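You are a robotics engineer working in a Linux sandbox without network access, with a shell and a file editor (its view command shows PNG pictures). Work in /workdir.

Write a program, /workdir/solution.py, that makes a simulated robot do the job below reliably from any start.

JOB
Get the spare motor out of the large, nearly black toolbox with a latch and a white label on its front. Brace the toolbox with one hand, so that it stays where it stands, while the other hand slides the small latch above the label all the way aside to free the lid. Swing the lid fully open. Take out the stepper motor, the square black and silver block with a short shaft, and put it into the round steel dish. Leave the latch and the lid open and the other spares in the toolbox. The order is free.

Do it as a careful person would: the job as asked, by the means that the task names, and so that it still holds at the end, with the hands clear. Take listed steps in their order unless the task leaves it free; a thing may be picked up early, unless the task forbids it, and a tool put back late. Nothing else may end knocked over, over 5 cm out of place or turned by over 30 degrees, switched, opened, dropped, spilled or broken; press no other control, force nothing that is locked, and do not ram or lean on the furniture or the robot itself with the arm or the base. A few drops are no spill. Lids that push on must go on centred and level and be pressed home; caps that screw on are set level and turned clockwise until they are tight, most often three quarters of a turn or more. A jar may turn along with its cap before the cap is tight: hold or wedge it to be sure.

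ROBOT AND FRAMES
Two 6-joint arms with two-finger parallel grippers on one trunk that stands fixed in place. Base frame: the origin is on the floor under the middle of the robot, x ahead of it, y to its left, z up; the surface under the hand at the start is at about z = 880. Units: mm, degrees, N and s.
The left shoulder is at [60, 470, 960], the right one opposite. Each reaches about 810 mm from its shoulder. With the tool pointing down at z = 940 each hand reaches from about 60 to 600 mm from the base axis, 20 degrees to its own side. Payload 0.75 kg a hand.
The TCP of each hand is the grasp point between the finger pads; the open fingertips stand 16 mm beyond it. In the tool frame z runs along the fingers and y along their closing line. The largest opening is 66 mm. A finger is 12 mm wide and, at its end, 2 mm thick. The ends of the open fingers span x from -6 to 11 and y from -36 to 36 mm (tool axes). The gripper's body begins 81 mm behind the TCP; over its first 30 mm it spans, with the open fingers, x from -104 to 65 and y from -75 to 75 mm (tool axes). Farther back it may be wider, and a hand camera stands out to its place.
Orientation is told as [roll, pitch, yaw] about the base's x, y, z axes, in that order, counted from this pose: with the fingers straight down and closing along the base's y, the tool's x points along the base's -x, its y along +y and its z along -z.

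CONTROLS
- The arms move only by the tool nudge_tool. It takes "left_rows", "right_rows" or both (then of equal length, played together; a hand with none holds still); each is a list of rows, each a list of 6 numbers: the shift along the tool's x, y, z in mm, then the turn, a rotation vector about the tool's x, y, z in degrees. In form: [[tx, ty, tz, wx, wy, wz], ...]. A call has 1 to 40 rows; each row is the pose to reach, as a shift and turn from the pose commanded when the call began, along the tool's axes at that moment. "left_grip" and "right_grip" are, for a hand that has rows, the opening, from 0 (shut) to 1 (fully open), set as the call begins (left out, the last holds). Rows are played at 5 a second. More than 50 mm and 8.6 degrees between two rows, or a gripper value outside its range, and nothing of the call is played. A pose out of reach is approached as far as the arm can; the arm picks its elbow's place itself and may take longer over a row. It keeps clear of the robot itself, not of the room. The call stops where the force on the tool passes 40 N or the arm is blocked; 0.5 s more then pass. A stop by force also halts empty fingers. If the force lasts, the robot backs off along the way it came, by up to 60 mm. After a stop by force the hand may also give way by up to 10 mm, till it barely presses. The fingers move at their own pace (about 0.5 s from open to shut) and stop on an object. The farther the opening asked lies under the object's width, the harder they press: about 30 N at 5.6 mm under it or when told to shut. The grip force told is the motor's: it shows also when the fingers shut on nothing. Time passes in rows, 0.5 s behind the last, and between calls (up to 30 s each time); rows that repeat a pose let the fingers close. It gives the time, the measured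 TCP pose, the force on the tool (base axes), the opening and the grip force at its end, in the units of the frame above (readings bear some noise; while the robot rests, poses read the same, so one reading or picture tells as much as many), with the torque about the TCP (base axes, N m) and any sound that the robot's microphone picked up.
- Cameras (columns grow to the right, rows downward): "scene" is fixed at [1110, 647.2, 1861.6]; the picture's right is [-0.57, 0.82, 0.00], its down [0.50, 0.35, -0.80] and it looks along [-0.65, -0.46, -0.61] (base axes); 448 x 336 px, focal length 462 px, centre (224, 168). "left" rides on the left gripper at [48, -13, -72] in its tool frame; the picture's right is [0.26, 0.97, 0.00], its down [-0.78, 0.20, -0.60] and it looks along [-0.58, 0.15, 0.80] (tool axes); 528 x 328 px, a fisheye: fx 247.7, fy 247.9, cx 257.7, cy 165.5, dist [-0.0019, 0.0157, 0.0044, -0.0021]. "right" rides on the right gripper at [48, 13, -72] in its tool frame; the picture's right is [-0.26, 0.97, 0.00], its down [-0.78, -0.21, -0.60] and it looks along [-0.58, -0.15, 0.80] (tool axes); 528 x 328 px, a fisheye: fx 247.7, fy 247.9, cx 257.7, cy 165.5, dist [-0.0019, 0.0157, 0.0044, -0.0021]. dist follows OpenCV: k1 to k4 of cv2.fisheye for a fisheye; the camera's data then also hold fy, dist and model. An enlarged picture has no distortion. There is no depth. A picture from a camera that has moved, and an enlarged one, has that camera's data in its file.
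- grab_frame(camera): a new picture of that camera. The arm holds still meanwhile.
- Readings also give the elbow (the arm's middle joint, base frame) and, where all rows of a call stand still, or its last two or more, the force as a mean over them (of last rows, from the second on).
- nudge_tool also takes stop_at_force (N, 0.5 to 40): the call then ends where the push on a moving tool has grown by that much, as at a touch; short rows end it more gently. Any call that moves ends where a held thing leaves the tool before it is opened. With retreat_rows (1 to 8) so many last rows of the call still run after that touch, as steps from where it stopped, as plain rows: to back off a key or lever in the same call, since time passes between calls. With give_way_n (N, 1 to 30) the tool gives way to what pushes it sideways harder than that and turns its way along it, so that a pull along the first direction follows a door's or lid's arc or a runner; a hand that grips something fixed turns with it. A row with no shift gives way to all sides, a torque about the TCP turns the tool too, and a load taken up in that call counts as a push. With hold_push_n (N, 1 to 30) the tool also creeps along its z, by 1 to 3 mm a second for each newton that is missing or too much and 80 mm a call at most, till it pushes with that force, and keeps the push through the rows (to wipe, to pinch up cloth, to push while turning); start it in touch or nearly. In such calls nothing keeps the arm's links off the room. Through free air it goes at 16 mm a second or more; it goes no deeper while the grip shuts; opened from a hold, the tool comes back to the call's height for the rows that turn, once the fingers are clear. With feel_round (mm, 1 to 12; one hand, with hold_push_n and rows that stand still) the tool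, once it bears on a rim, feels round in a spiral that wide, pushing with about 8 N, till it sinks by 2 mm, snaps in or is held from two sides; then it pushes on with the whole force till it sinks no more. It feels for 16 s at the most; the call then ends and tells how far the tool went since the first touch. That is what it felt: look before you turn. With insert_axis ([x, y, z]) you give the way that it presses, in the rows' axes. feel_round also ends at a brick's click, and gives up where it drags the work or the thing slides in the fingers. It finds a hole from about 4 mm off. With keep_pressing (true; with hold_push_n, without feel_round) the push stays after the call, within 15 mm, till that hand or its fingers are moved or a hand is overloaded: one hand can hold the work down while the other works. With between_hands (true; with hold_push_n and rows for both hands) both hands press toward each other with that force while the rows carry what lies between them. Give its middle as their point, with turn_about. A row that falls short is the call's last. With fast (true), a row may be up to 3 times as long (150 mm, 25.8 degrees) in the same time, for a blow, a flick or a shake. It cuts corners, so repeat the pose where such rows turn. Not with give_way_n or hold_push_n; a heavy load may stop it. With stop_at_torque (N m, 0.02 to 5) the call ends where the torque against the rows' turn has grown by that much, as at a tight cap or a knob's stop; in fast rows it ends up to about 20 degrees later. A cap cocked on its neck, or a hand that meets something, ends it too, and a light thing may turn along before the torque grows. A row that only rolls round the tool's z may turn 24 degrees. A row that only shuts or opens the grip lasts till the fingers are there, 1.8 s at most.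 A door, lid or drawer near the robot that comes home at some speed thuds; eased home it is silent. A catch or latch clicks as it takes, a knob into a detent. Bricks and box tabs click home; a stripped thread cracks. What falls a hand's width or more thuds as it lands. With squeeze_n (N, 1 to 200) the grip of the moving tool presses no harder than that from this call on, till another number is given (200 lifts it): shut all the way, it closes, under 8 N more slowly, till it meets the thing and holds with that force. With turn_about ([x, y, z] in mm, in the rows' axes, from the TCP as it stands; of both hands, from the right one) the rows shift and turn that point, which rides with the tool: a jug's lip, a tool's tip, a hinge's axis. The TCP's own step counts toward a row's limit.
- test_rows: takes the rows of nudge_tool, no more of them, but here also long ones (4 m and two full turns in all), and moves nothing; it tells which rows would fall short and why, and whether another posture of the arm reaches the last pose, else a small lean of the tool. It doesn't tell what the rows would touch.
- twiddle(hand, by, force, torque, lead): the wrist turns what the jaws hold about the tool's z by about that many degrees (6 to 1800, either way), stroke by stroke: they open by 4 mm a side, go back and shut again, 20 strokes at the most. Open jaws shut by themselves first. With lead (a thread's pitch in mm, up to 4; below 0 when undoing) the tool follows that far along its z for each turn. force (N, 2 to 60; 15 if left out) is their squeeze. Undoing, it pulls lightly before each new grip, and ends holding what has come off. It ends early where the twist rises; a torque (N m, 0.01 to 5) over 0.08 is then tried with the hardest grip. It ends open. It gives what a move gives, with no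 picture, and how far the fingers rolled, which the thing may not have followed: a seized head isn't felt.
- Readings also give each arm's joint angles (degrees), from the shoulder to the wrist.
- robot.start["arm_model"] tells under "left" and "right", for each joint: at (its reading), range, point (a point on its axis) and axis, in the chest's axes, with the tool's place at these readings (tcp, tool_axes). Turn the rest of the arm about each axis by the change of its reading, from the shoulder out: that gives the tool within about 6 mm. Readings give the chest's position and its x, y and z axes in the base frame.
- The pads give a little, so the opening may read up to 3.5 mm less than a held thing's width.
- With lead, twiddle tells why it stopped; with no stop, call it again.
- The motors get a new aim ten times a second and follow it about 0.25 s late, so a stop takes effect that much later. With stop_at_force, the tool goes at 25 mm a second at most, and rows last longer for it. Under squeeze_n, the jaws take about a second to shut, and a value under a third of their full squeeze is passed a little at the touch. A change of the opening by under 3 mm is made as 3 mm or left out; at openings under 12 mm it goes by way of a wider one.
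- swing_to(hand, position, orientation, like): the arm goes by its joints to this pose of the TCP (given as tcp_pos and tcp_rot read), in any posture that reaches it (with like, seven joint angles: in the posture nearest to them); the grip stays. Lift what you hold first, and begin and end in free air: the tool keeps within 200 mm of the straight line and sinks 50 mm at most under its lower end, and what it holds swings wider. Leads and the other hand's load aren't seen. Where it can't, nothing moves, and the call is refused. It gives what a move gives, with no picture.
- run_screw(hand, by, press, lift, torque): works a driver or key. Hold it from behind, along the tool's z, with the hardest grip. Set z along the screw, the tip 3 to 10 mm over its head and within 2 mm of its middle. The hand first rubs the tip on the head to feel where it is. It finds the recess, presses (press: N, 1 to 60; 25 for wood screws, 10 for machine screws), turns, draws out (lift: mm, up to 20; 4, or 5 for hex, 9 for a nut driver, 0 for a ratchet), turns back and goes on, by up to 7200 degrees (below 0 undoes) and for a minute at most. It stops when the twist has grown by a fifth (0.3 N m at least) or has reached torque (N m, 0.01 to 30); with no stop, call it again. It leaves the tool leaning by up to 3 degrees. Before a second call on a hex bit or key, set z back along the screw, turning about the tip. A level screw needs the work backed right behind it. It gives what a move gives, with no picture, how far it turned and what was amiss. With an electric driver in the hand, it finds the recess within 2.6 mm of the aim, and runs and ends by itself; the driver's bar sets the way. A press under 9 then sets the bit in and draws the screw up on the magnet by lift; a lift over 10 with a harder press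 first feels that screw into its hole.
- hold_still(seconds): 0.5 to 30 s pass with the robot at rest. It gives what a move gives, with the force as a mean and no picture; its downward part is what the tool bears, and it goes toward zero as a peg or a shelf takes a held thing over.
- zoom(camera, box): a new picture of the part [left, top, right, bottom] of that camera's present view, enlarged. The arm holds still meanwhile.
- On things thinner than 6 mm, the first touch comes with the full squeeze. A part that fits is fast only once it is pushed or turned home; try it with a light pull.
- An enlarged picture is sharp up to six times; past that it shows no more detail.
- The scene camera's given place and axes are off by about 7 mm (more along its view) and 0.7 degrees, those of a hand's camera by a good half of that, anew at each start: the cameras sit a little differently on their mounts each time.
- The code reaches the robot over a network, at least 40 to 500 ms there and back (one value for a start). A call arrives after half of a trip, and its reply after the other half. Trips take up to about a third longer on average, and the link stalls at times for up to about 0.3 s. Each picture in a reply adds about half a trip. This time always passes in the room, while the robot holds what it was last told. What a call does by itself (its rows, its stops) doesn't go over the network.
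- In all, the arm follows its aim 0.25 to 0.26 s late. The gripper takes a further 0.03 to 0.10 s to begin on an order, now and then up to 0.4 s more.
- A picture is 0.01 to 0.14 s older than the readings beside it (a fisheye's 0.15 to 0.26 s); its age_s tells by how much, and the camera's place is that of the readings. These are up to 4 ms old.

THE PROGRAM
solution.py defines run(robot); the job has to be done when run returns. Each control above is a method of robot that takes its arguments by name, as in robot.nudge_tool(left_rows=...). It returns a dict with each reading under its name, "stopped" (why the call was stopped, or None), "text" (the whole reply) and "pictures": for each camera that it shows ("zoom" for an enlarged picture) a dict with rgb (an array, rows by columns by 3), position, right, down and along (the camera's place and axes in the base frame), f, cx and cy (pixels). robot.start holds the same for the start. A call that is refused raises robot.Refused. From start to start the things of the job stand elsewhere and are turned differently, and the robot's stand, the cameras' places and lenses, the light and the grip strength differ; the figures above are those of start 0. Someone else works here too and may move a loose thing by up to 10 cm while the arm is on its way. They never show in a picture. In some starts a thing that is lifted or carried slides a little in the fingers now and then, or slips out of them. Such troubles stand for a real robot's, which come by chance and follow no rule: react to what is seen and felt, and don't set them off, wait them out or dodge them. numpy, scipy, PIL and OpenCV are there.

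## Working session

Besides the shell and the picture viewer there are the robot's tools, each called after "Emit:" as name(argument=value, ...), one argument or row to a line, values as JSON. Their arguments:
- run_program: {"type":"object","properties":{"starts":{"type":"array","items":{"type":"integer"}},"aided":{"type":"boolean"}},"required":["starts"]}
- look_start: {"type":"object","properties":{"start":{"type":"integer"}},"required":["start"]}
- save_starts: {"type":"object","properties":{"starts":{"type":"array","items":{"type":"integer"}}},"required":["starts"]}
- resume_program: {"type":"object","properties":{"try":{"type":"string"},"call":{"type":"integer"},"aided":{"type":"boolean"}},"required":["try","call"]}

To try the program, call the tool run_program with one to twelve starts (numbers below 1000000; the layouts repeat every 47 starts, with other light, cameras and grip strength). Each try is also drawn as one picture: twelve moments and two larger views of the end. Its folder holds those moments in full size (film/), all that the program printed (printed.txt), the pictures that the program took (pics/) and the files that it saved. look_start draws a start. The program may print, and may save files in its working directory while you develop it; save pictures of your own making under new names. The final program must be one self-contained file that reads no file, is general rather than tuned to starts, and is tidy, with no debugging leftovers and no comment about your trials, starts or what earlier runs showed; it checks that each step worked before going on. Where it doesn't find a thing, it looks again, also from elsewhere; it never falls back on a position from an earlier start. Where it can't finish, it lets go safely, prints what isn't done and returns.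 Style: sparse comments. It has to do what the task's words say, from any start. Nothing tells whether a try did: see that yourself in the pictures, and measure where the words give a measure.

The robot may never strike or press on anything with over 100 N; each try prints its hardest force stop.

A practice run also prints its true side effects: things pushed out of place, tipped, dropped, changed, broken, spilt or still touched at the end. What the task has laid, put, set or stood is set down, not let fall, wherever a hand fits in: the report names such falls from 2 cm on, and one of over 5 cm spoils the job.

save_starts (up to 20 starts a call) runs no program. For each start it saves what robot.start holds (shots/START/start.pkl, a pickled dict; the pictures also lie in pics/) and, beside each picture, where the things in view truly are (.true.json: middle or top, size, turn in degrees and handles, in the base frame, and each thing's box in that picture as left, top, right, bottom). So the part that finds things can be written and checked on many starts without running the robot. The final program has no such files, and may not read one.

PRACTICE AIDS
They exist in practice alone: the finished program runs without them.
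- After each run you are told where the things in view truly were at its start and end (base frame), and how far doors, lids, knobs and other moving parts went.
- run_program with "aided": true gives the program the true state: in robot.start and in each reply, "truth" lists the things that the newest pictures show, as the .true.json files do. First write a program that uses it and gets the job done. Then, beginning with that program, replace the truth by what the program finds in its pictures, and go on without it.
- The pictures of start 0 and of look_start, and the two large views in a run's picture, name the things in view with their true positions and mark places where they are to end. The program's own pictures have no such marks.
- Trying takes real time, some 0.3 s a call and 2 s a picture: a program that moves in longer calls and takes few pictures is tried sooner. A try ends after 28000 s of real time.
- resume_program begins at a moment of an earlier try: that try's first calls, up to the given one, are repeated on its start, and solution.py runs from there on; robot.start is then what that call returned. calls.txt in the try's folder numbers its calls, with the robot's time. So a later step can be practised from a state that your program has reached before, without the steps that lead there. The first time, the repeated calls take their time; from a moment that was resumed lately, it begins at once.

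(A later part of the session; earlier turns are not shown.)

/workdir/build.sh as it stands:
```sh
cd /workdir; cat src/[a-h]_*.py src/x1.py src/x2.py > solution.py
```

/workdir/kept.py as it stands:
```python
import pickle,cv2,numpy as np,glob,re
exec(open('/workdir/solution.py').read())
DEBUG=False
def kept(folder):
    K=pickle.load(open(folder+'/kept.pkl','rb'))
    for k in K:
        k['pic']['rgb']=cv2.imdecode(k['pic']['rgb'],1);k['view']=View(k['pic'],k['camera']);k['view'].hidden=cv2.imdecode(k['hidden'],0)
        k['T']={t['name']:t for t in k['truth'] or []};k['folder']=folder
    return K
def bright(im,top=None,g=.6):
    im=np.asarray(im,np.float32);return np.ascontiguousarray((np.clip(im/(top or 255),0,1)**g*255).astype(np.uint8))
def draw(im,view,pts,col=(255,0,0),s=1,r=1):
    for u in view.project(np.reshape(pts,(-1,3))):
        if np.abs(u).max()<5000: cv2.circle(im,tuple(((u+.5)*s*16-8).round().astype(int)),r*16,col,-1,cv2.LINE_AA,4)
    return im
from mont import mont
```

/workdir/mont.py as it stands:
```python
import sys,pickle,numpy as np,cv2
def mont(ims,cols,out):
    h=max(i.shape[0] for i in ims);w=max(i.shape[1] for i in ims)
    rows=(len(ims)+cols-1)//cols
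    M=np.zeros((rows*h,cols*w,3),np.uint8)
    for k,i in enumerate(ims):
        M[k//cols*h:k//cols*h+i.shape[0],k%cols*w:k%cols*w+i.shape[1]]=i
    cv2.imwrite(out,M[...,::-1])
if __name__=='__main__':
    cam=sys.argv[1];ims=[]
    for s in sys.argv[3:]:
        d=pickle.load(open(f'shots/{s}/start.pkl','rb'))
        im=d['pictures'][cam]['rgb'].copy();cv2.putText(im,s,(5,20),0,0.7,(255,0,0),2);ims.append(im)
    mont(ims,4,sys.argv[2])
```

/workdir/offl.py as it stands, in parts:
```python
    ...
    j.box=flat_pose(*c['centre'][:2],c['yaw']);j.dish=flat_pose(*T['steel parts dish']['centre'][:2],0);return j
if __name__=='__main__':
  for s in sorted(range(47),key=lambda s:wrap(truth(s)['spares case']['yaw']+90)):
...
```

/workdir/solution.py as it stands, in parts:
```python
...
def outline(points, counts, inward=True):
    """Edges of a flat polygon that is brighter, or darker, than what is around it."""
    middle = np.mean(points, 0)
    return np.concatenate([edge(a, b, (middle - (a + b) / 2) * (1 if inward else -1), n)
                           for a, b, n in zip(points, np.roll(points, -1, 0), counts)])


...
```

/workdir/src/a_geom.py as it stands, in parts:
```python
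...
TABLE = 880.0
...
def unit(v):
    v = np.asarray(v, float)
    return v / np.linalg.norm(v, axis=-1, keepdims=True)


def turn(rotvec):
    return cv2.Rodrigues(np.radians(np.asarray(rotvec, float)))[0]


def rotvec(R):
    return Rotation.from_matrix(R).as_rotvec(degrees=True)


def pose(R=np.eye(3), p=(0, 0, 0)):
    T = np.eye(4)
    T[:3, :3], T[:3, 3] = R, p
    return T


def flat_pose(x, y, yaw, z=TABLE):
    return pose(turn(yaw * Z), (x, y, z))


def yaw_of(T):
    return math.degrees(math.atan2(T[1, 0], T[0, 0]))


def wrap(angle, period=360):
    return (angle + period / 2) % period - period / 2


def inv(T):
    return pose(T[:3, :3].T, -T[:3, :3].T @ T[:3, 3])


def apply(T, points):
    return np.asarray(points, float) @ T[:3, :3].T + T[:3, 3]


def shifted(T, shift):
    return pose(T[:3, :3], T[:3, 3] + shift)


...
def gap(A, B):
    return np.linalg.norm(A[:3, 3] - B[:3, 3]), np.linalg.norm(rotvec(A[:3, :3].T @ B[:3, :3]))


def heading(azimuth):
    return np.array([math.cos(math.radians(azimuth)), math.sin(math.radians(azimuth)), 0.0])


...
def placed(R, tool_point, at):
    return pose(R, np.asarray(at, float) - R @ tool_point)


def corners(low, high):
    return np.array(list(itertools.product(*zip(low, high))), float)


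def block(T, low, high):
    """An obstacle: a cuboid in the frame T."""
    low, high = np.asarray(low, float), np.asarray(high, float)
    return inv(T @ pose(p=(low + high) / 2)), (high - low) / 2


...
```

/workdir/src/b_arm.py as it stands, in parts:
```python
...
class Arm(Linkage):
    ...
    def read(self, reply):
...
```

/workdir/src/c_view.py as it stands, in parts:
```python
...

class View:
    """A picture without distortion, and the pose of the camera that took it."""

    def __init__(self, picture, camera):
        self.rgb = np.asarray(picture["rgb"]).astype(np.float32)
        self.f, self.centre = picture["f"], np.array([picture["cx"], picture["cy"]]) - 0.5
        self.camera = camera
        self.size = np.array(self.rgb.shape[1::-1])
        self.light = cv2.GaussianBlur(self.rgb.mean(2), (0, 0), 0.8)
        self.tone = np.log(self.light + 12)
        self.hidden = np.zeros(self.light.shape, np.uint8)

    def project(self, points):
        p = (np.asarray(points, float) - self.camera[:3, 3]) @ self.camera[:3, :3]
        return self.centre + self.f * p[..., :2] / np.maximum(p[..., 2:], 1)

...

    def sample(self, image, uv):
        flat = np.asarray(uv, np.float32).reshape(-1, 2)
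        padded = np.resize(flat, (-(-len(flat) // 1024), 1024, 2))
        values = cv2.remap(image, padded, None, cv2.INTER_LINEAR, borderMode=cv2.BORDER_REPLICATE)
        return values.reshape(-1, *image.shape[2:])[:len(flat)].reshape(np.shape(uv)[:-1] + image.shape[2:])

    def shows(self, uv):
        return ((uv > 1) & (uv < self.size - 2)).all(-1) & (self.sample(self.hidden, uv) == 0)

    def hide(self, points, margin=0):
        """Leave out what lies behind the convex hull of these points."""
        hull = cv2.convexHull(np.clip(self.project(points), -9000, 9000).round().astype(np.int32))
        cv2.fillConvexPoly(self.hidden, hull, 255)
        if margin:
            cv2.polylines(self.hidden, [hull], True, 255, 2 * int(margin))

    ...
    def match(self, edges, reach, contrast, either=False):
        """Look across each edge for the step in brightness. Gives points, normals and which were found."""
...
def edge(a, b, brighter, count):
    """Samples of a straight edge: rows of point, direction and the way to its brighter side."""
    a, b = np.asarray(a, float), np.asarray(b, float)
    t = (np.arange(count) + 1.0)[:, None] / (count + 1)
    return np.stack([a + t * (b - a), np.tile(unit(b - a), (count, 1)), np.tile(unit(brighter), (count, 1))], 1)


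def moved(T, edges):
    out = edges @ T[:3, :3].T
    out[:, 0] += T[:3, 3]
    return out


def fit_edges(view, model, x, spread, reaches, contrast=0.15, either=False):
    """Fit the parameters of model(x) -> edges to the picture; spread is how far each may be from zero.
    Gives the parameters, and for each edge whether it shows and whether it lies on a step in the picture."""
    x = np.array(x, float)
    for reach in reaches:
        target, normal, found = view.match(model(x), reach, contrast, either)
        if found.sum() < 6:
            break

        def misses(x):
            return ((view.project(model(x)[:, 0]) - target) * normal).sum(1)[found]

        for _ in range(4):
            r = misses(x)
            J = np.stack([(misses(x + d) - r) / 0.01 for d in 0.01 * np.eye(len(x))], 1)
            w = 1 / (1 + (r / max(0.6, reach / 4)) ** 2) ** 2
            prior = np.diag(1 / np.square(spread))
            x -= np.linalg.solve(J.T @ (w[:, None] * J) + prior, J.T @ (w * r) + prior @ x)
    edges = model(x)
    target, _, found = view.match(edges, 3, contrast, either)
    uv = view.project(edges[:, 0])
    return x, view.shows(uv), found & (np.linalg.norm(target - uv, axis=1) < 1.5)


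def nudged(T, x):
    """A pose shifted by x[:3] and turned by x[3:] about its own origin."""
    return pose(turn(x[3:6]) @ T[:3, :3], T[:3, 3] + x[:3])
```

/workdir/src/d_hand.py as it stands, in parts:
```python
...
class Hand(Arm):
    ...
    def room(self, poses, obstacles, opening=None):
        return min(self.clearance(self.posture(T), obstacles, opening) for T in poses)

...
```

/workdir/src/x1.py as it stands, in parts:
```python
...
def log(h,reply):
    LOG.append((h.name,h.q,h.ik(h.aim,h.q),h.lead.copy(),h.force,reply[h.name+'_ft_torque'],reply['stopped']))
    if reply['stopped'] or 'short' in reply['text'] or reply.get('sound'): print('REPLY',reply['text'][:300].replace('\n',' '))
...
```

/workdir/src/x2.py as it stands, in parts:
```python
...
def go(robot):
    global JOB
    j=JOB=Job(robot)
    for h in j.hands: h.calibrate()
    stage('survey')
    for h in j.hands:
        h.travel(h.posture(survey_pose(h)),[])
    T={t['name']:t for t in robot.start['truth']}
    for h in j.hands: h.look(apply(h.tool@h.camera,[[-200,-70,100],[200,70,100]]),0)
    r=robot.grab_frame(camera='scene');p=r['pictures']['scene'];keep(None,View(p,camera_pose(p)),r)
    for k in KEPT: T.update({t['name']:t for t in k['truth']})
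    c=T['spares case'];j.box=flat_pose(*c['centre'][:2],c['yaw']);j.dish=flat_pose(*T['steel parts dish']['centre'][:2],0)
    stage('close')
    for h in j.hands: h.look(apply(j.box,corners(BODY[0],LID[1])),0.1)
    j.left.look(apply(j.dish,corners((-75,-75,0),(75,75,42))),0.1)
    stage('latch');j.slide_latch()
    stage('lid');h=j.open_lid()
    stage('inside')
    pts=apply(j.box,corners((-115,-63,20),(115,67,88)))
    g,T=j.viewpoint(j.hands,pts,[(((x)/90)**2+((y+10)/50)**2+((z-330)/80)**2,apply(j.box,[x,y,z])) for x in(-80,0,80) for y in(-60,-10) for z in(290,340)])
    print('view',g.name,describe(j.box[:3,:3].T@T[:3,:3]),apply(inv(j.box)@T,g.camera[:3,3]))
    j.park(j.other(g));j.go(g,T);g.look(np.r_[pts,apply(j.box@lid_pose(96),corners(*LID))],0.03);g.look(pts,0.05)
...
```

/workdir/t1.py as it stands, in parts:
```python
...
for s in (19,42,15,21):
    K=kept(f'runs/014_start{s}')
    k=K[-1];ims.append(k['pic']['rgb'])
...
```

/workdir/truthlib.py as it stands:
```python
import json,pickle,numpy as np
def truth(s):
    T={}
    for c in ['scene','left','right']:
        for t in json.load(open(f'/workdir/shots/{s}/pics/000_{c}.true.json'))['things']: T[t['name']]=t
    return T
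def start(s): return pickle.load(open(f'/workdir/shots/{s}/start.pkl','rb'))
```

View /workdir/v/a.png

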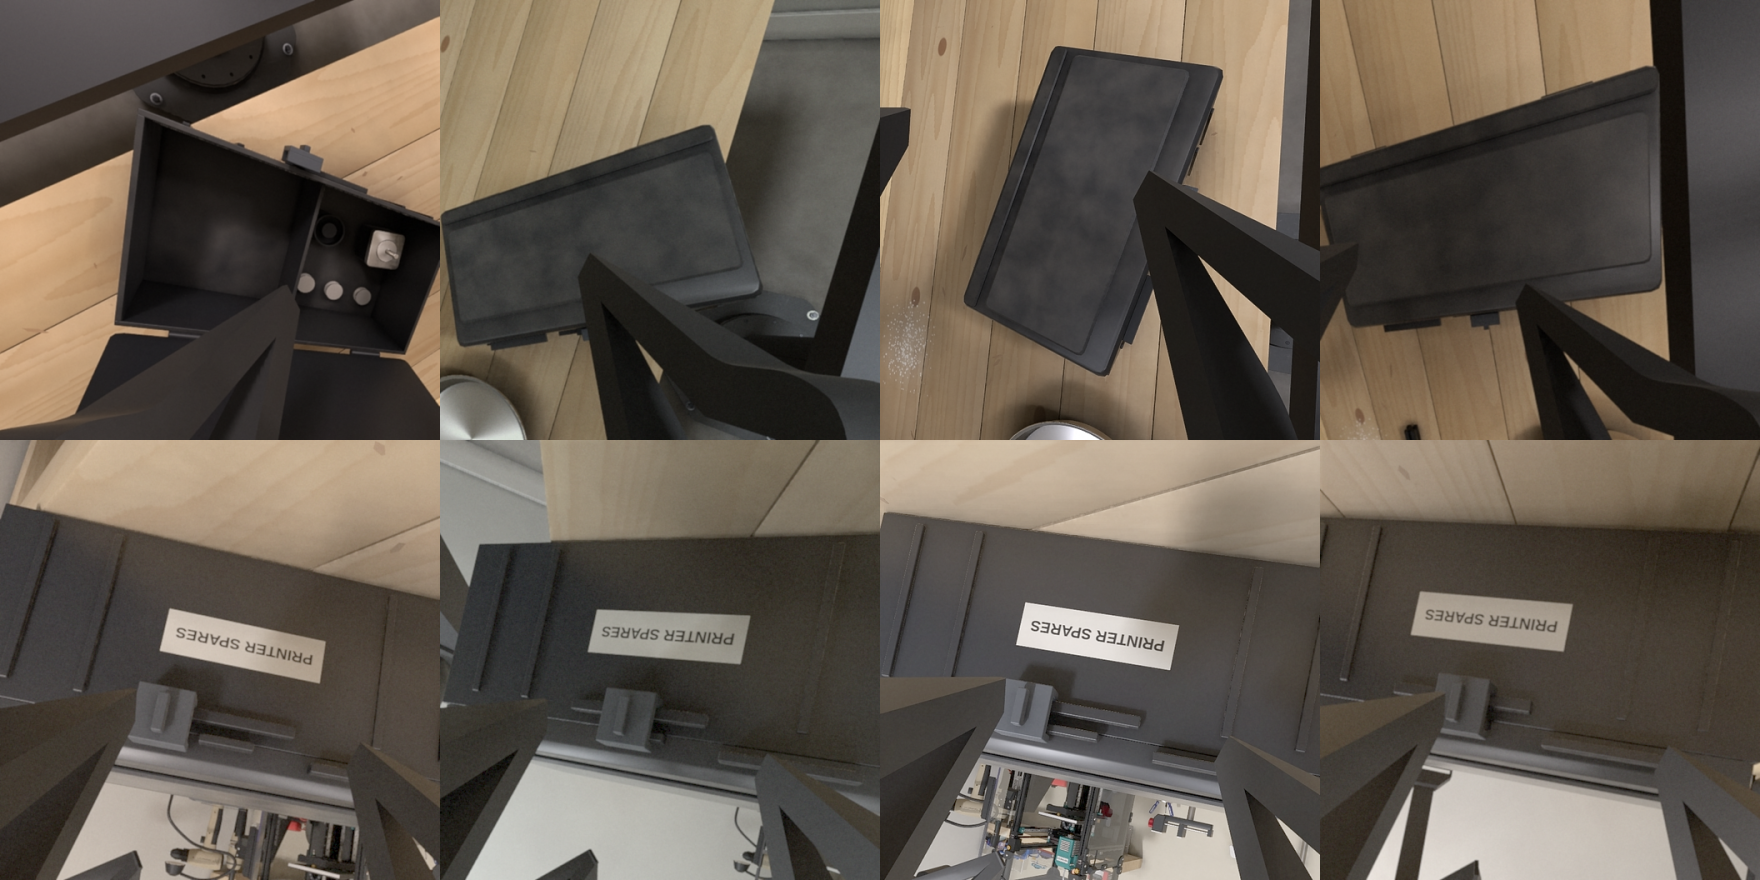

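```bash
cd /workdir; python3 - <<'E'
import re
p='src/c_view.py';s=open(p).read()
s=s.replace("""        self.hidden = np.zeros(self.light.shape, np.uint8)
""","""        soft = cv2.GaussianBlur(self.rgb, (0, 0), 1.2) + 8
        self.warmth = np.log(soft[..., 0] / soft[..., 2])
        self.hidden = np.zeros(self.light.shape, np.uint8)
""")
s=s.replace("""    def sample(self, image, uv):""","""    def scale(self, point):
        \"\"\"Pixels to a millimetre at this point.\"\"\"
        return self.f / max((point - self.camera[:3, 3]) @ self.camera[:3, 2], 1)

    def sample(self, image, uv):""")
s=s.replace("""        return values.reshape(-1, *image.shape[2:])[:len(flat)].reshape(np.shape(uv)[:-1] + image.shape[2:])
""","""        return values.ravel()[:len(flat)].reshape(np.shape(uv)[:-1])

    def at(self, image, points, unseen):
        \"\"\"What an image of this view holds at points in the room.\"\"\"
        uv = self.project(points)
        return np.where(self.shows(uv), self.sample(image, uv), unseen)

    def wood(self):
        \"\"\"The tone and warmth of the bare table: those of the warmer, brighter part of the picture.\"\"\"
        seen = self.hidden == 0
        tone, warmth = self.tone[seen], self.warmth[seen]
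        bare = (warmth > np.percentile(warmth, 95) - 0.25) & (tone > np.percentile(tone, 95) - 0.7)
        return (np.median(tone[bare]), np.median(warmth[bare])) if bare.any() else (tone.max(), warmth.max())
""")
s=s.replace("""def moved(T, edges):""","""def outline(points, counts):
    \"\"\"Edges of a flat polygon that is brighter than what is around it.\"\"\"
    middle = np.mean(points, 0)
    return np.concatenate([edge(a, b, middle - (a + b) / 2, n) for a, b, n in zip(points, np.roll(points, -1, 0), counts)])


def circle(radius, height, count):
    out = np.array([heading(a) for a in np.linspace(0, 360, count, endpoint=False)])
    return np.stack([radius * out + height * Z, np.cross(Z, out), out], 1)


def cuboid_edges(low, high, spacing):
    \"\"\"The twelve edges of a dark cuboid.\"\"\"
    middle = np.add(low, high) / 2
    return np.concatenate([edge(a, b, np.sign((a + b) / 2 - middle), max(1, round(np.abs(b - a).max() / spacing)))
                           for a, b in itertools.combinations(corners(low, high), 2) if np.count_nonzero(a - b) == 1])


def moved(T, edges):""")
s+='''

def grid(*axes):
    return np.array(list(itertools.product(*axes)), float)
'''
s=s.replace('''    return pose(turn(x[3:6]) @ T[:3, :3], T[:3, 3] + x[:3])


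''','''    return pose(turn(x[3:6]) @ T[:3, :3], T[:3, 3] + x[:3])
''')
s=s.replace('''

def grid(*axes):
    return np.array(list(itertools.product(*axes)), float)
''','')
open(p,'w').write(s.rstrip()+'\n')
p='src/a_geom.py';s=open(p).read()
s=s.replace('''def corners(low, high):
    return np.array(list(itertools.product(*zip(low, high))), float)
''','''def grid(*axes):
    return np.array(list(itertools.product(*axes)), float)


def corners(low, high):
    return grid(*zip(low, high))
''')
s+='''

def blocked(eye, points, blocks, beyond=np.inf):
    """Whether the rays from the eye through these points meet a block; beyond=1 ends them at the points."""
    hit = np.zeros(len(points), bool)
    for frame, half in blocks:
        start = apply(frame, eye)
        way = apply(frame, points) - start + 1e-9
        ends = np.stack([(-half - start) / way, (half - start) / way])
        hit |= np.maximum(ends.min(0).max(1), 0) < np.minimum(ends.max(0).min(1), beyond)
    return hit
'''
open(p,'w').write(s)
E
cat > src/e_things.py <<'E'


# ---------------------------------------------------------------- the toolbox (x along it, front toward -y)

BODY = ((-115, -63, 0), (115, 67, 88))
LID = ((-115, -63, 88), (115, 67, 101))
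LID_TOP = 105.0
FITTINGS = ((-86, -78, 73), (37, -63, 96))
HINGE = np.array([0, 69.6, 88])
LABEL = np.array([[-35, -63.2, 53.6], [35, -63.2, 53.6], [35, -63.2, 33.6], [-35, -63.2, 33.6]])
LATCH_HALF, LATCH_TRAVEL, LID_OPEN = 11.0, 26.0, 96.0
BENCH = grid(np.arange(180, 760, 12), np.arange(-450, 560, 12), [TABLE])


def lid_pose(angle):
    return placed(turn(-angle * X), HINGE, HINGE)


def box_edges(lid, spacing):
    return np.r_[cuboid_edges(*BODY, spacing), moved(lid_pose(lid), cuboid_edges(*LID, spacing))]


def box_corners(lid):
    return np.r_[corners(*BODY), apply(lid_pose(lid), corners(*LID))]


def silhouette(view, box, lid):
    edges = box_edges(lid, 9)
    solids = [block(np.eye(4), *BODY), block(lid_pose(lid), *LID)]
    return edges[~blocked(apply(inv(box), view.camera[:3, 3]), edges[:, 0] + 1.5 * edges[:, 2], solids)]


def search_box(view, lid, places, yaws):
    """The likeliest poses of a dark shape like the toolbox, best first."""
    bright = np.clip((view.tone - view.wood()[0] + 0.75) / 0.4, 0, 1)
    edges = box_edges(lid, 55) if lid else cuboid_edges(BODY[0], LID[1], 45)
    core = grid(np.linspace(-90, 90, 5), (-38, 0, 42), (30, 70))
    places = places[view.at(bright, places + 50 * Z, 0) < 0.8]
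    found = []
    for yaw in yaws * bool(len(places)):
        R = turn(yaw * Z)
        inside, outside, middle = (view.at(bright, places[:, None] + points @ R.T, unseen) for points, unseen in
                                   ((edges[:, 0] - 11 * edges[:, 2], 0.1), (edges[:, 0] + 13 * edges[:, 2], 0), (core, 0.3)))
        score = (outside * (1 - inside)).mean(1) - 1.5 * inside.mean(1) - 0.7 * middle.mean(1)
        found += [(score[k], flat_pose(*places[k, :2], yaw)) for k in np.argsort(-score)[:3]]
    best = []
    for _, box in sorted(found, key=lambda item: -item[0]):
        if all(gap(box, other)[0] > 40 or abs(wrap(yaw_of(box) - yaw_of(other), 180)) > 25 for other in best):
            best.append(box)
    return best[:3]


def fit_box(view, box, lid):
    """Fit the toolbox's outline. Gives the share of the outline that is seen and fits, and the pose."""
    middle = pose(p=(0, 0, 60))
    start, x, scale = box @ middle, np.zeros(6), view.scale(box[:3, 3])
    for reaches in ((20, 12), (8, 5, 3)):
        edges = moved(inv(middle), silhouette(view, nudged(start, x) @ inv(middle), lid))
        x, shown, good = fit_edges(view, lambda x: moved(nudged(start, x), edges), x, [40, 40, 8, 1.2, 1.2, 10],
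                                   [max(2, round(scale * reach)) for reach in reaches], 0.25, max(1.5, 2.5 * scale))
    return good.sum() / (shown.sum() + 0.3 * (~shown).sum() + 1), nudged(start, x) @ inv(middle)


def find_box(view, lid, places, yaws):
    fits = [fit_box(view, box, lid) for box in search_box(view, lid, places, list(yaws))]
    return max(fits, key=lambda fit: fit[0], default=(0.0, None))


def label_contrast(view, box):
    """How much brighter than the wall the label's place is; None where this side is not in view."""
    middle = apply(box, LABEL.mean(0))
    on, beside = (view.at(view.tone, apply(box, grid(xs, [-63], (40, 44, 48))), np.nan)
                  for xs in (np.arange(-24, 25, 8), (-85, -70, -55, 55, 70, 85)))
    if unit(view.camera[:3, 3] - middle) @ -box[:3, 1] < 0.2 or np.isnan(on).mean() > 0.3 or np.isnan(beside).mean() > 0.6:
        return None
    return np.nanpercentile(on, 70) - np.nanmedian(beside)


def find_label(view, box):
    """The toolbox's pose as its label shows it, or None."""
    want = view.project(apply(box, LABEL))
    area = cv2.contourArea(want.astype(np.float32))
    low, high = np.percentile(view.tone, [10, 99.5])
    quads = []
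    for level in (0.3, 0.45, 0.6, 0.75, 0.88):
        bright = ((view.tone > low + level * (high - low)) & (view.hidden == 0)).astype(np.uint8)
        for contour in cv2.findContours(bright, cv2.RETR_LIST, cv2.CHAIN_APPROX_SIMPLE)[0]:
            hull = cv2.convexHull(contour)
            if len(hull) >= 4 and 0.4 * area < cv2.contourArea(contour) < 2.5 * area:
                quad = cv2.approxPolyN(hull, 4).reshape(-1, 2).astype(float)
                quads += [np.roll(q, k, 0) for q in (quad, quad[::-1]) for k in range(4) if len(q) == 4]
    quads.sort(key=lambda q: np.abs(q - q.mean(0) - want + want.mean(0)).mean())
    middle = LABEL.mean(0)
    label, shape = box @ pose(p=middle), LABEL - middle
    edges = outline(shape, (24, 12, 24, 12))
    for quad in quads[:4]:
        x = least_squares(lambda x: np.r_[(view.project(apply(nudged(label, x), shape)) - quad).ravel(), x[3:] / 3], np.zeros(6)).x
        x, _, good = fit_edges(view, lambda x: moved(nudged(label, x), edges), x, [200, 200, 200, 8, 8, 8], (6, 3, 2), 0.25)
        if good.mean() > 0.85:
            return nudged(label, x) @ pose(p=-middle)
    return None


# ---------------------------------------------------------------- the dish

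DISH_RADIUS, DISH_HEIGHT = 75.0, 42.0


def find_dish(view, places):
    """A grey round thing with the dish's rim. Gives the share of the rim that fits, and the dish's place."""
    tone, warmth = view.wood()
    steel = np.clip((warmth - view.warmth - 0.06) / 0.16, 0, 1) * np.clip((view.tone - tone + 1.1) / 0.3, 0, 1)
    inside = np.concatenate([circle(r, DISH_HEIGHT, n)[:, 0] for r, n in ((20, 6), (42, 12), (62, 18))])
    around = circle(DISH_RADIUS + 17, DISH_HEIGHT, 24)[:, 0]
    score = view.at(steel, places[:, None] + inside, 0.3).mean(1) - 1.3 * view.at(steel, places[:, None] + around, 0.2).mean(1)
    rim, fits = circle(DISH_RADIUS - 0.5, DISH_HEIGHT, 72), [(0.0, None)]
    for _ in range(3):
        place = places[score.argmax()]
        if score.max() < 0.25:
            break
        score[np.linalg.norm(places - place, axis=1) < 50] = 0
        start, scale = pose(p=place), view.scale(place)
        x, shown, good = fit_edges(view, lambda x: moved(nudged(start, x), rim), np.zeros(6), [40, 40, 6, 1, 1, 0.1],
                                   [max(2, round(scale * reach)) for reach in (14, 8, 4, 2)], 0.08, max(1.5, 2.5 * scale), True)
        fits.append((good.sum() / (shown.sum() + 0.3 * (~shown).sum() + 1), nudged(start, x)))
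    return max(fits, key=lambda fit: fit[0])
E
python3 - <<'E'
p='/workdir/src/c_view.py';s=open(p).read()
s=s.replace("def fit_edges(view, model, x, spread, reaches, contrast=0.15, either=False):","def fit_edges(view, model, x, spread, reaches, contrast, within=1.5, either=False):")
s=s.replace("view.match(edges, 3, contrast, either)","view.match(edges, round(2 * within), contrast, either)").replace("axis=1) < 1.5)","axis=1) < within)")
open(p,'w').write(s)
E
sh build.sh
cat > t2.py <<'E'
exec(open('kept.py').read())
from truthlib import *
import time,sys
def rep(name,v,T):
    c=T['spares case'];d=T['steel parts dish'];t=time.time()
    q,b=find_box(v,0,BENCH,range(0,180,8));t1=time.time()-t
    qd,D=find_dish(v,BENCH)
    o='%s box %.2f '%(name,q)
    if b is not None:
        o+='%s yaw %5.1f'%((b[:3,3]-[*c['centre'][:2],880]).round().astype(int),wrap(yaw_of(b)-c['yaw'],180))
        if abs(wrap(yaw_of(b)-c['yaw']))>90: b=b@flat_pose(0,4,180,0)
        o+=' lab %s'%[None if l is None else round(float(l),1) for l in(label_contrast(v,b),label_contrast(v,b@flat_pose(0,4,180,0)))]
    o+=' | dish %.2f '%qd
    if D is not None: o+='%s'%(D[:3,3]-[*d['centre'][:2],880]).round().astype(int)
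    print(o)
if __name__=='__main__':
  for s in (21,42,19,15,46,38):
    K=kept(f'runs/014_start{s}')
    for k in K[2:8]:
        if k['stage'] in('survey','close'): rep('%d %s %s'%(s,k['stage'][:3],k['hand'][0]),k['view'],truth(s))
E
time python3 t2.py
```

```text
21 sur r box 0.88 [-18  -6 -14] yaw  -1.5 lab [None, -0.0] | dish 0.60 [-14 -16  -1]
21 sur l box 0.87 [ 8 -7  3] yaw   2.2 lab [1.0, None] | dish 0.43 [ 220 -365    1]
21 sur s box 0.82 [-12   1 -10] yaw   0.4 lab [None, 0.1] | dish 0.41 [ 112 -249   -1]
21 clo r box 0.78 [-19  -7 -14] yaw  -0.6 lab [None, -0.0] | dish 0.44 [  69 -236  -10]
21 clo l box 0.85 [ 6 -6  4] yaw   2.1 lab [1.1, None] | dish 0.25 [ 220 -362    1]
21 clo l box 0.74 [ 8 -7  2] yaw   2.4 lab [1.1, None] | dish 0.47 [ 223 -347   -1]
42 sur r box 0.26 [-187 -107    1] yaw  -0.5 lab [None, None] | dish 0.48 [ -82 -192    2]
42 sur l box 0.98 [  6  -3 -11] yaw  -0.0 lab [1.3, None] | dish 0.75 [ -1   2 -10]
42 sur s box 0.98 [ -6   3 -10] yaw   0.3 lab [1.1, None] | dish 0.64 [-5 12 -2]
42 clo r box 0.40 [   9 -116    1] yaw   0.4 lab [None, None] | dish 0.69 [15 -3  9]
42 clo l box 0.00 [181 166   0] yaw -54.0 lab [None, None] | dish 0.48 [ -93 -281    2]
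42 clo l box 0.56 [  6  -2 -13] yaw  -0.5 lab [None, None] | dish 0.86 [  1   3 -11]
19 sur r box 0.35 [-4 11 -2] yaw   4.0 lab [None, None] | dish 0.92 [-19  28  -3]
19 sur l box 0.92 [ 14 -21  21] yaw   4.1 lab [1.4, None] | dish 0.79 [  6 -15 -10]
19 sur s box 0.20 [47 78  1] yaw  41.9 lab [None, None] | dish 0.59 [-13  14  -1]
19 clo r box 0.30 [-14  84   4] yaw -87.9 lab [None, None] | dish 0.63 [-17  24  -2]
19 clo l box 0.85 [ 13 -21  20] yaw   3.2 lab [1.5, None] | dish 0.42 [-105 -464   -3]
19 clo l box 0.00 [213 425   0] yaw -58.0 lab [None, None] | dish 0.86 [  5 -20 -14]
15 sur r box 0.78 [ 27 -10   1] yaw  -0.6 lab [None, None] | dish 0.89 [ 31 -14  -7]
15 sur l box 0.91 [ 22  28 -26] yaw   0.1 lab [1.2, None] | dish 0.55 [ 11  29 -10]
15 sur s box 0.68 [ 16 -24   4] yaw   0.1 lab [None, None] | dish 0.82 [  8 -22  -4]
15 clo r box 0.00 [ 240 -185    0] yaw -58.0 lab [None, None] | dish 0.69 [ 28 -13  -5]
15 clo l box 0.86 [ 21  28 -27] yaw   0.9 lab [1.3, None] | dish 0.39 [  60 -246   -5]
15 clo l box 0.72 [ 21  28 -27] yaw   1.0 lab [None, None] | dish 0.73 [ 11  29 -23]
46 sur r box 0.95 [10 -5 -4] yaw   2.5 lab [1.3, None] | dish 0.49 [ -7 -21  -3]
46 sur l box 0.85 [  2 -16   5] yaw  -3.6 lab [None, None] | dish 0.66 [ 6 -2 -3]
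46 sur s box 0.74 [2 5 1] yaw  -0.9 lab [None, None] | dish 0.53 [ 5  7 -2]
46 clo r box 0.94 [11 -6 -5] yaw   1.7 lab [1.4, None] | dish 0.44 [ 264 -270    7]
46 clo l box 0.78 [  4 -16   3] yaw  -3.3 lab [None, None] | dish 0.34 [ 284 -402   -2]
46 clo l box 0.66 [ 13 -15  -4] yaw  -0.0 lab [None, None] | dish 0.86 [ 10 -11 -15]
38 sur r box 0.78 [19  4 30] yaw  -0.5 lab [None, None] | dish 0.84 [27 31  4]
38 sur l box 0.90 [ 23  17 -11] yaw  -1.1 lab [None, -0.0] | dish 0.48 [422 -88  -2]
38 sur s box 0.34 [-383  315    0] yaw  59.2 lab [0.1, None] | dish 0.77 [12 20 -1]
38 clo r box 0.78 [25 11 23] yaw  -2.2 lab [None, None] | dish 0.33 [285 -67   8]
38 clo l box 0.97 [20 20 -9] yaw   0.9 lab [None, -0.0] | dish 0.37 [ 331 -118   -6]
38 clo l box 0.82 [20 19 -9] yaw   0.7 lab [None, 0.2] | dish 0.49 [ 277 -139    0]
real	0m20.962s
user	0m21.506s
sys	0m1.140s
```

```bash
cd /workdir; cat > t1.py <<'E'
exec(open('kept.py').read())
from truthlib import *
ims=[]
for s,i in ((42,2),(19,2),(19,4),(38,4),(42,6),(15,5),(21,3),(46,2)):
    K=kept(f'runs/014_start{s}');v=K[i]['view'];c=truth(s)['spares case'];box=flat_pose(*c['centre'][:2],c['yaw'])
    tone,warm=v.wood();print(s,i,round(float(np.exp(tone)-12)),round(float(warm),2))
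    im=bright(v.rgb,g=.8)
    for b,col in zip(search_box(v,0,BENCH,list(range(0,180,8))),((255,0,0),(0,255,0),(0,0,255))): draw(im,v,moved(b,silhouette(v,b,0))[:,0],col)
    br=np.clip((v.tone - tone + 0.75) / 0.4, 0, 1)
    steel = np.clip((warm - v.warmth - 0.06) / 0.16, 0, 1) * np.clip((v.tone - tone + 1.1) / 0.3, 0, 1)
    m=(np.dstack([br,steel,v.hidden>0])*255).astype(np.uint8)
    ims+=[cv2.resize(x,None,fx=.8,fy=.8,interpolation=cv2.INTER_AREA)[:330] for x in(im,m)]
mont(ims,4,'v/a.png')
E
python3 t1.py
```

```text
42 2 183 0.27
19 2 140 0.45
19 4 132 0.42
38 4 137 0.39
42 6 109 0.37
15 5 111 0.44
21 3 132 0.44
46 2 127 0.33
```

View /workdir/v/a.png

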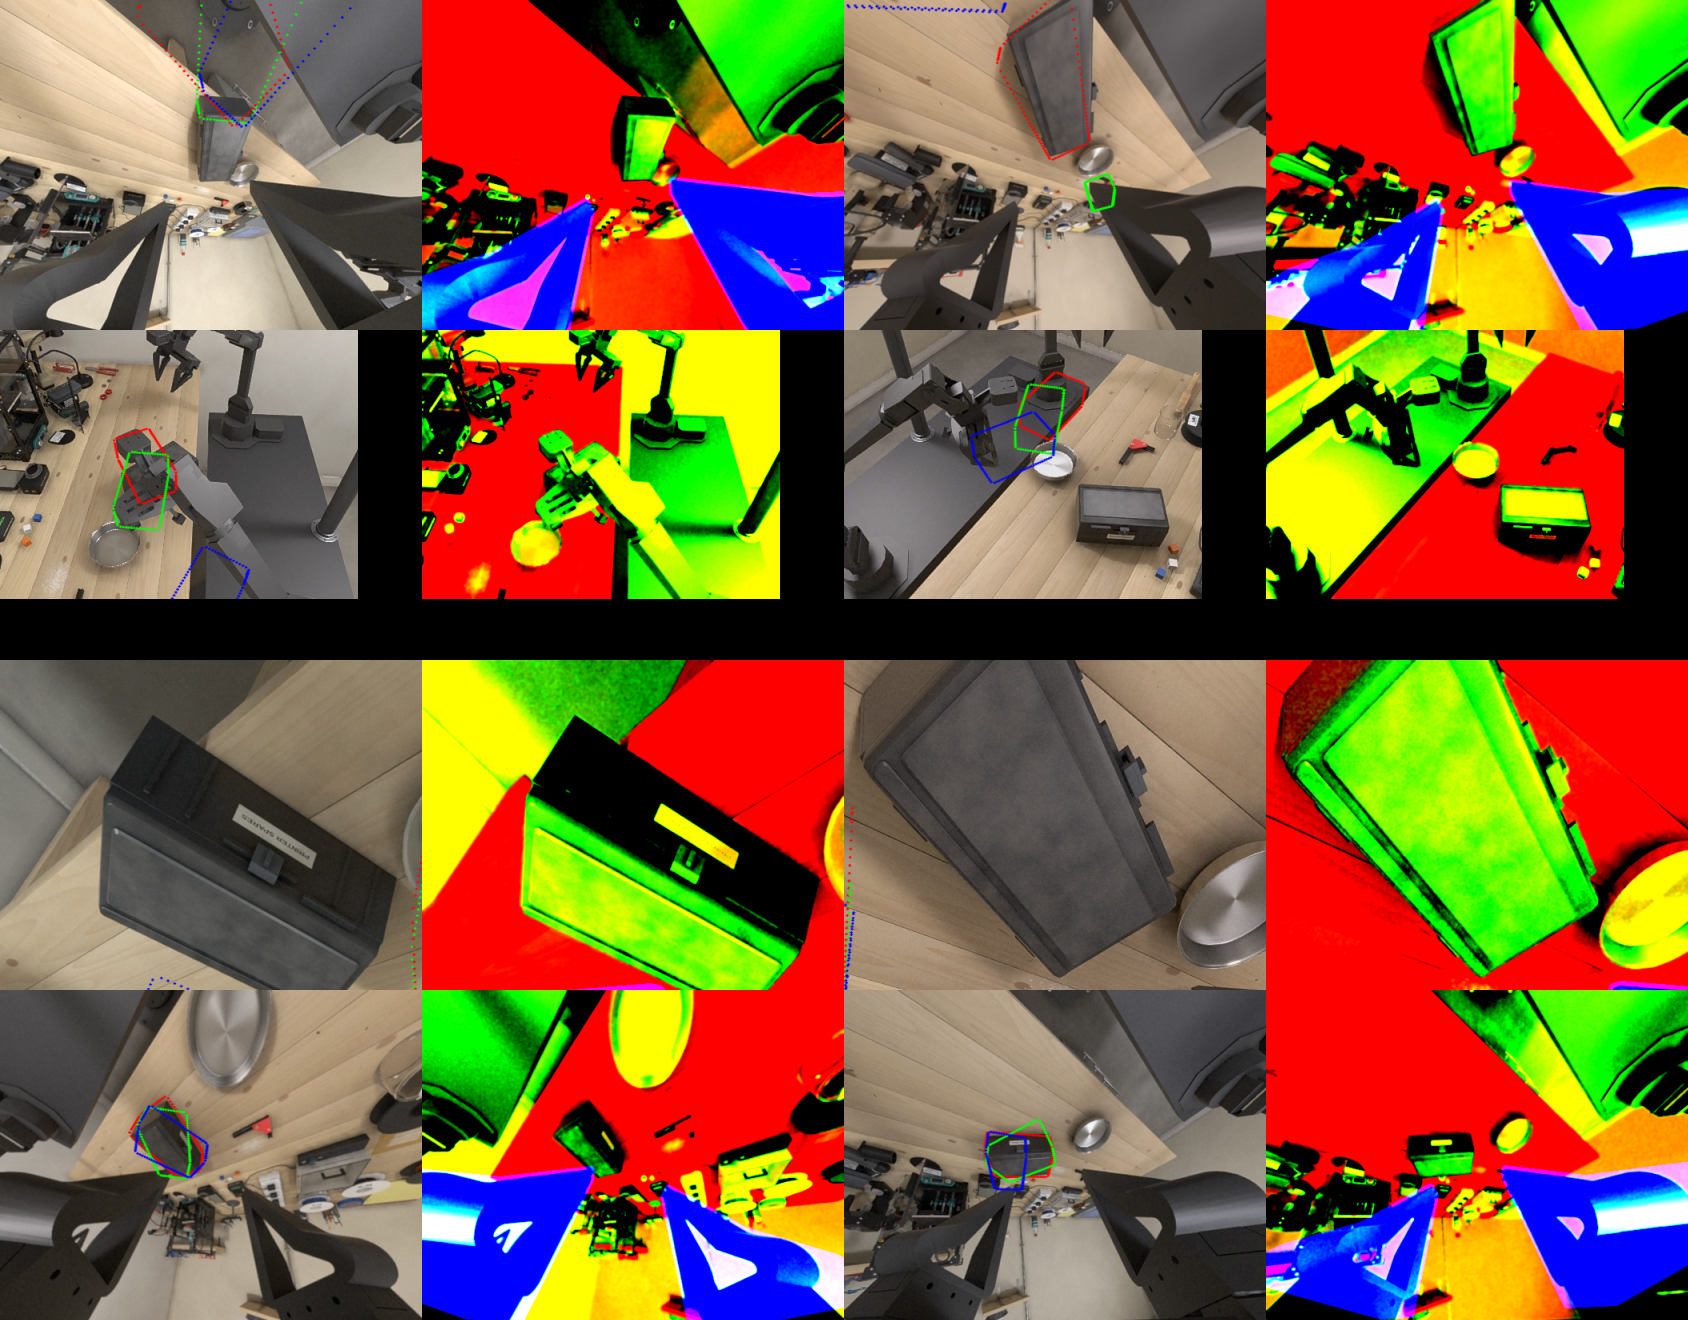

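```bash
cd /workdir; python3 - <<'E'
p='src/c_view.py';s=open(p).read()
a=s.index("    def wood(self):");b=s.index("    def shows(self")
s=s[:a]+'''    @functools.cached_property
    def against_wood(self):
        """Tone and warmth, counted from those of the bare table: the warm, bright part of the picture."""
        seen = self.hidden == 0
        tone, warmth = self.tone[seen], self.warmth[seen]
        bright = tone > np.percentile(tone, 97) - 0.6
        bare = bright & (warmth >= np.percentile(warmth[bright], 85) - 0.12)
        return self.tone - np.median(tone[bare]), self.warmth - np.median(warmth[bare])

    @functools.cached_property
    def woody(self):
        tone, warmth = self.against_wood
        return ramp(warmth, -0.2, -0.08) * ramp(tone, -0.8, -0.5)

'''+s[b:]
s=s.replace('''class View:''','''def ramp(value, low, high):
    return np.clip((value - low) / (high - low), 0, 1)


class View:''')
open(p,'w').write(s)
p='src/e_things.py';s=open(p).read()
a=s.index("    bright = np.clip((view.tone - view.wood");b=s.index("    best = []")
s=s[:a]+'''    tone = view.against_wood[0]
    unlike = np.maximum(view.woody, ramp(tone, -0.3, 0))
    edges = box_edges(lid, 55) if lid else cuboid_edges(BODY[0], LID[1], 45)
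    core = grid(np.linspace(-90, 90, 5), (-38, 0, 42), (30, 70))
    places = places[view.at(unlike, places + 50 * Z, 0) < 0.8]
    found = []
    for yaw in yaws * bool(len(places)):
        R = turn(yaw * Z)
        inside, outside, middle = (view.at(unlike, places[:, None] + points @ R.T, unseen) for points, unseen in
                                   ((edges[:, 0] - 11 * edges[:, 2], 0.1), (edges[:, 0] + 13 * edges[:, 2], 0), (core, 0.2)))
        score = (outside * (1 - inside)).mean(1) - 0.8 * inside.mean(1) - 0.5 * middle.mean(1)
        found += [(score[k], flat_pose(*places[k, :2], yaw)) for k in np.argsort(-score)[:3]]
'''+s[b:]
s=s.replace('''    tone, warmth = view.wood()
    steel = np.clip((warmth - view.warmth - 0.06) / 0.16, 0, 1) * np.clip((view.tone - tone + 1.1) / 0.3, 0, 1)
''','''    tone, warmth = view.against_wood
    steel = ramp(-warmth, 0.06, 0.22) * ramp(tone, -1.0, -0.6)
''')
s=s.replace('''def label_contrast''','''def levelled(view, seen):
    """Turn the view's camera so that a thing seen in it stands level. Gives the thing's pose on the table."""
    fix = placed(turn(np.degrees(np.cross(seen[:3, 2], Z))), view.camera[:3, 3], view.camera[:3, 3])
    seen = fix @ seen
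    view.camera = shifted(fix @ view.camera, (TABLE - seen[2, 3]) * Z)
    return flat_pose(*seen[:2, 3], yaw_of(seen))


def label_contrast''')
open(p,'w').write(s)
E
sh build.sh
cat > t2.py <<'E'
exec(open('kept.py').read())
from truthlib import *
import time,sys
def rep(name,v,T):
    c=T['spares case'];d=T['steel parts dish'];t=time.time()
    q,b=find_box(v,0,BENCH,range(0,180,8));t1=time.time()-t
    o='%s box %.2f '%(name,q)
    if b is not None and q>.5:
        o+='%s'%((b[:3,3]-[*c['centre'][:2],880]).round().astype(int));b=levelled(v,b)
        o+='%s yaw %5.1f'%((b[:2,3]-c['centre'][:2]).round().astype(int),wrap(yaw_of(b)-c['yaw'],180))
        if abs(wrap(yaw_of(b)-c['yaw']))>90: b=b@flat_pose(0,4,180,0)
        o+=' lab %s'%[None if l is None else round(float(l),1) for l in(label_contrast(v,b),label_contrast(v,b@flat_pose(0,4,180,0)))]
        v.hide(apply(b,box_corners(0)))
    qd,D=find_dish(v,BENCH)
    o+=' | dish %.2f '%qd
    if D is not None: o+='%s'%(D[:3,3]-[*d['centre'][:2],880]).round().astype(int)
    print(o)
if __name__=='__main__':
  for s in (21,42,19,15,46,38):
    K=kept(f'runs/014_start{s}')
    for k in K[2:7]:
        if k['stage'] in('survey','close'): rep('%d %s %s'%(s,k['stage'][:3],k['hand'][0]),k['view'],truth(s))
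E
time python3 t2.py
```

```text
21 sur r box 0.88 [-18  -6 -14][-11  -5] yaw  -1.5 lab [None, -0.0] | dish 0.84 [-9  1 -1]
21 sur l box 0.87 [ 8 -7  3][ 9 -5] yaw   2.2 lab [1.0, None] | dish 0.36 [  5 -13   1]
21 sur s box 0.82 [-12   1 -10][-10  -3] yaw   0.4 lab [None, 0.1] | dish 0.70 [-12  -5   4]
21 clo r box 0.80 [-19  -7 -15][ 3 -5] yaw  -0.7 lab [None, -0.0] | dish 0.35 [11 -4  1]
21 clo l box 0.85 [  6 -10   4][ 8 -2] yaw   2.1 lab [1.1, None] | dish 0.00 
42 sur r box 0.56 [16  0  8][13  0] yaw   0.3 lab [None, None] | dish 0.84 [11  1 -2]
42 sur l box 0.98 [  6  -3 -11][ 6 -5] yaw  -0.0 lab [1.3, None] | dish 0.55 [ 5  9 -2]
42 sur s box 0.98 [ -6   3 -10][-6 15] yaw   0.3 lab [1.1, None] | dish 0.67 [-6 17 -1]
42 clo r box 0.58 [11 11  5][ 23 -48] yaw   1.8 lab [None, None] | dish 0.42 [ 16 -74  -8]
42 clo l box 0.94 [  4  -3 -10][3 2] yaw  -0.3 lab [1.4, None] | dish 0.14 [-267 -229    0]
19 sur r box 0.39  | dish 0.92 [-19  29  -3]
19 sur l box 0.92 [ 14 -21  21][ 17 -12] yaw   4.1 lab [1.4, None] | dish 0.68 [-13   0   0]
19 sur s box 0.46  | dish 0.59 [-13  14  -1]
19 clo r box 0.36  | dish 0.63 [-17  24  -2]
19 clo l box 0.45  | dish 0.42 [-105 -464   -3]
15 sur r box 0.78 [ 27 -10   1][ 23 -10] yaw  -0.6 lab [None, None] | dish 0.69 [ 27 -21  -4]
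15 sur l box 0.92 [ 22  28 -26][18 18] yaw   0.2 lab [1.2, None] | dish 0.75 [ 379 -562    0]
15 sur s box 0.68 [ 16 -24   4][ 13 -21] yaw   0.1 lab [None, None] | dish 0.81 [  6 -16  -4]
15 clo r box 0.54 [ 25 -13   4][ 11 -23] yaw   0.6 lab [None, None] | dish 0.54 [  5 -44   0]
15 clo l box 0.86 [ 21  28 -27][18  4] yaw   0.9 lab [1.3, None] | dish 0.00 
46 sur r box 0.96 [10 -5 -4][6 3] yaw   2.6 lab [1.3, None] | dish 0.89 [-7 -6 -8]
46 sur l box 0.84 [  2 -16   5][ -4 -10] yaw  -3.5 lab [None, None] | dish 0.74 [ 3 -2 -8]
46 sur s box 0.74 [2 5 1][ 15 -11] yaw  -0.9 lab [None, None] | dish 0.55 [14 -4 -1]
46 clo r box 0.94 [11 -6 -5][-6  4] yaw   1.7 lab [1.4, None] | dish 0.00 
46 clo l box 0.78 [  4 -16   3][-5 -2] yaw  -3.3 lab [None, None] | dish 0.00 
38 sur r box 0.69 [29 14 12][25 18] yaw  -3.4 lab [None, None] | dish 0.82 [23 29  1]
38 sur l box 0.90 [ 23  17 -11][17 13] yaw  -1.1 lab [None, -0.0] | dish 0.60 [ 451 -472   -1]
38 sur s box 0.86 [11 18 -7][11 13] yaw  -0.6 lab [1.0, None] | dish 0.77 [10 19  0]
38 clo r box 0.73 [21  8 27][17 -4] yaw  -1.6 lab [None, None] | dish 0.00 
38 clo l box 0.97 [20 20 -9][2 1] yaw   0.9 lab [None, -0.0] | dish 0.00 
real	0m19.148s
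user	0m18.462s
sys	0m1.117s
```

```bash
cd /workdir; cat > t1.py <<'E'
exec(open('kept.py').read())
from truthlib import *
ims=[]
for s,i in ((42,5),(19,2),(19,6),(15,5),(38,5),(21,5),(46,6),(15,2)):
    K=kept(f'runs/014_start{s}');v=K[i]['view'];c=truth(s)['spares case'];box=flat_pose(*c['centre'][:2],c['yaw'])
    im=bright(v.rgb,g=.8)
    bs=search_box(v,0,BENCH,list(range(0,180,8)))
    draw(im,v,moved(bs[0],silhouette(v,bs[0],0))[:,0],(0,0,255))
    q,b=find_box(v,0,BENCH,range(0,180,8));print(s,i,round(q,2),rotvec(b[:3,:3])[:2].round(1))
    draw(im,v,moved(b,silhouette(v,b,0))[:,0],(255,0,0))
    ims+=[cv2.resize(im,None,fx=.82,fy=.82,interpolation=cv2.INTER_AREA)]
mont(ims,4,'v/a.png')
E
python3 t1.py
```

```text
42 5 0.58 [ 8.2 -0.4]
19 2 0.39 [ 0.  -0.2]
19 6 0.45 [ 0.5 -1.6]
15 5 0.54 [ 0.1 -2.5]
38 5 0.73 [ 1.6 -1. ]
21 5 0.8 [4.3 0.6]
46 6 0.78 [-2.4  0.9]
15 2 0.78 [-0.3 -0.5]
```

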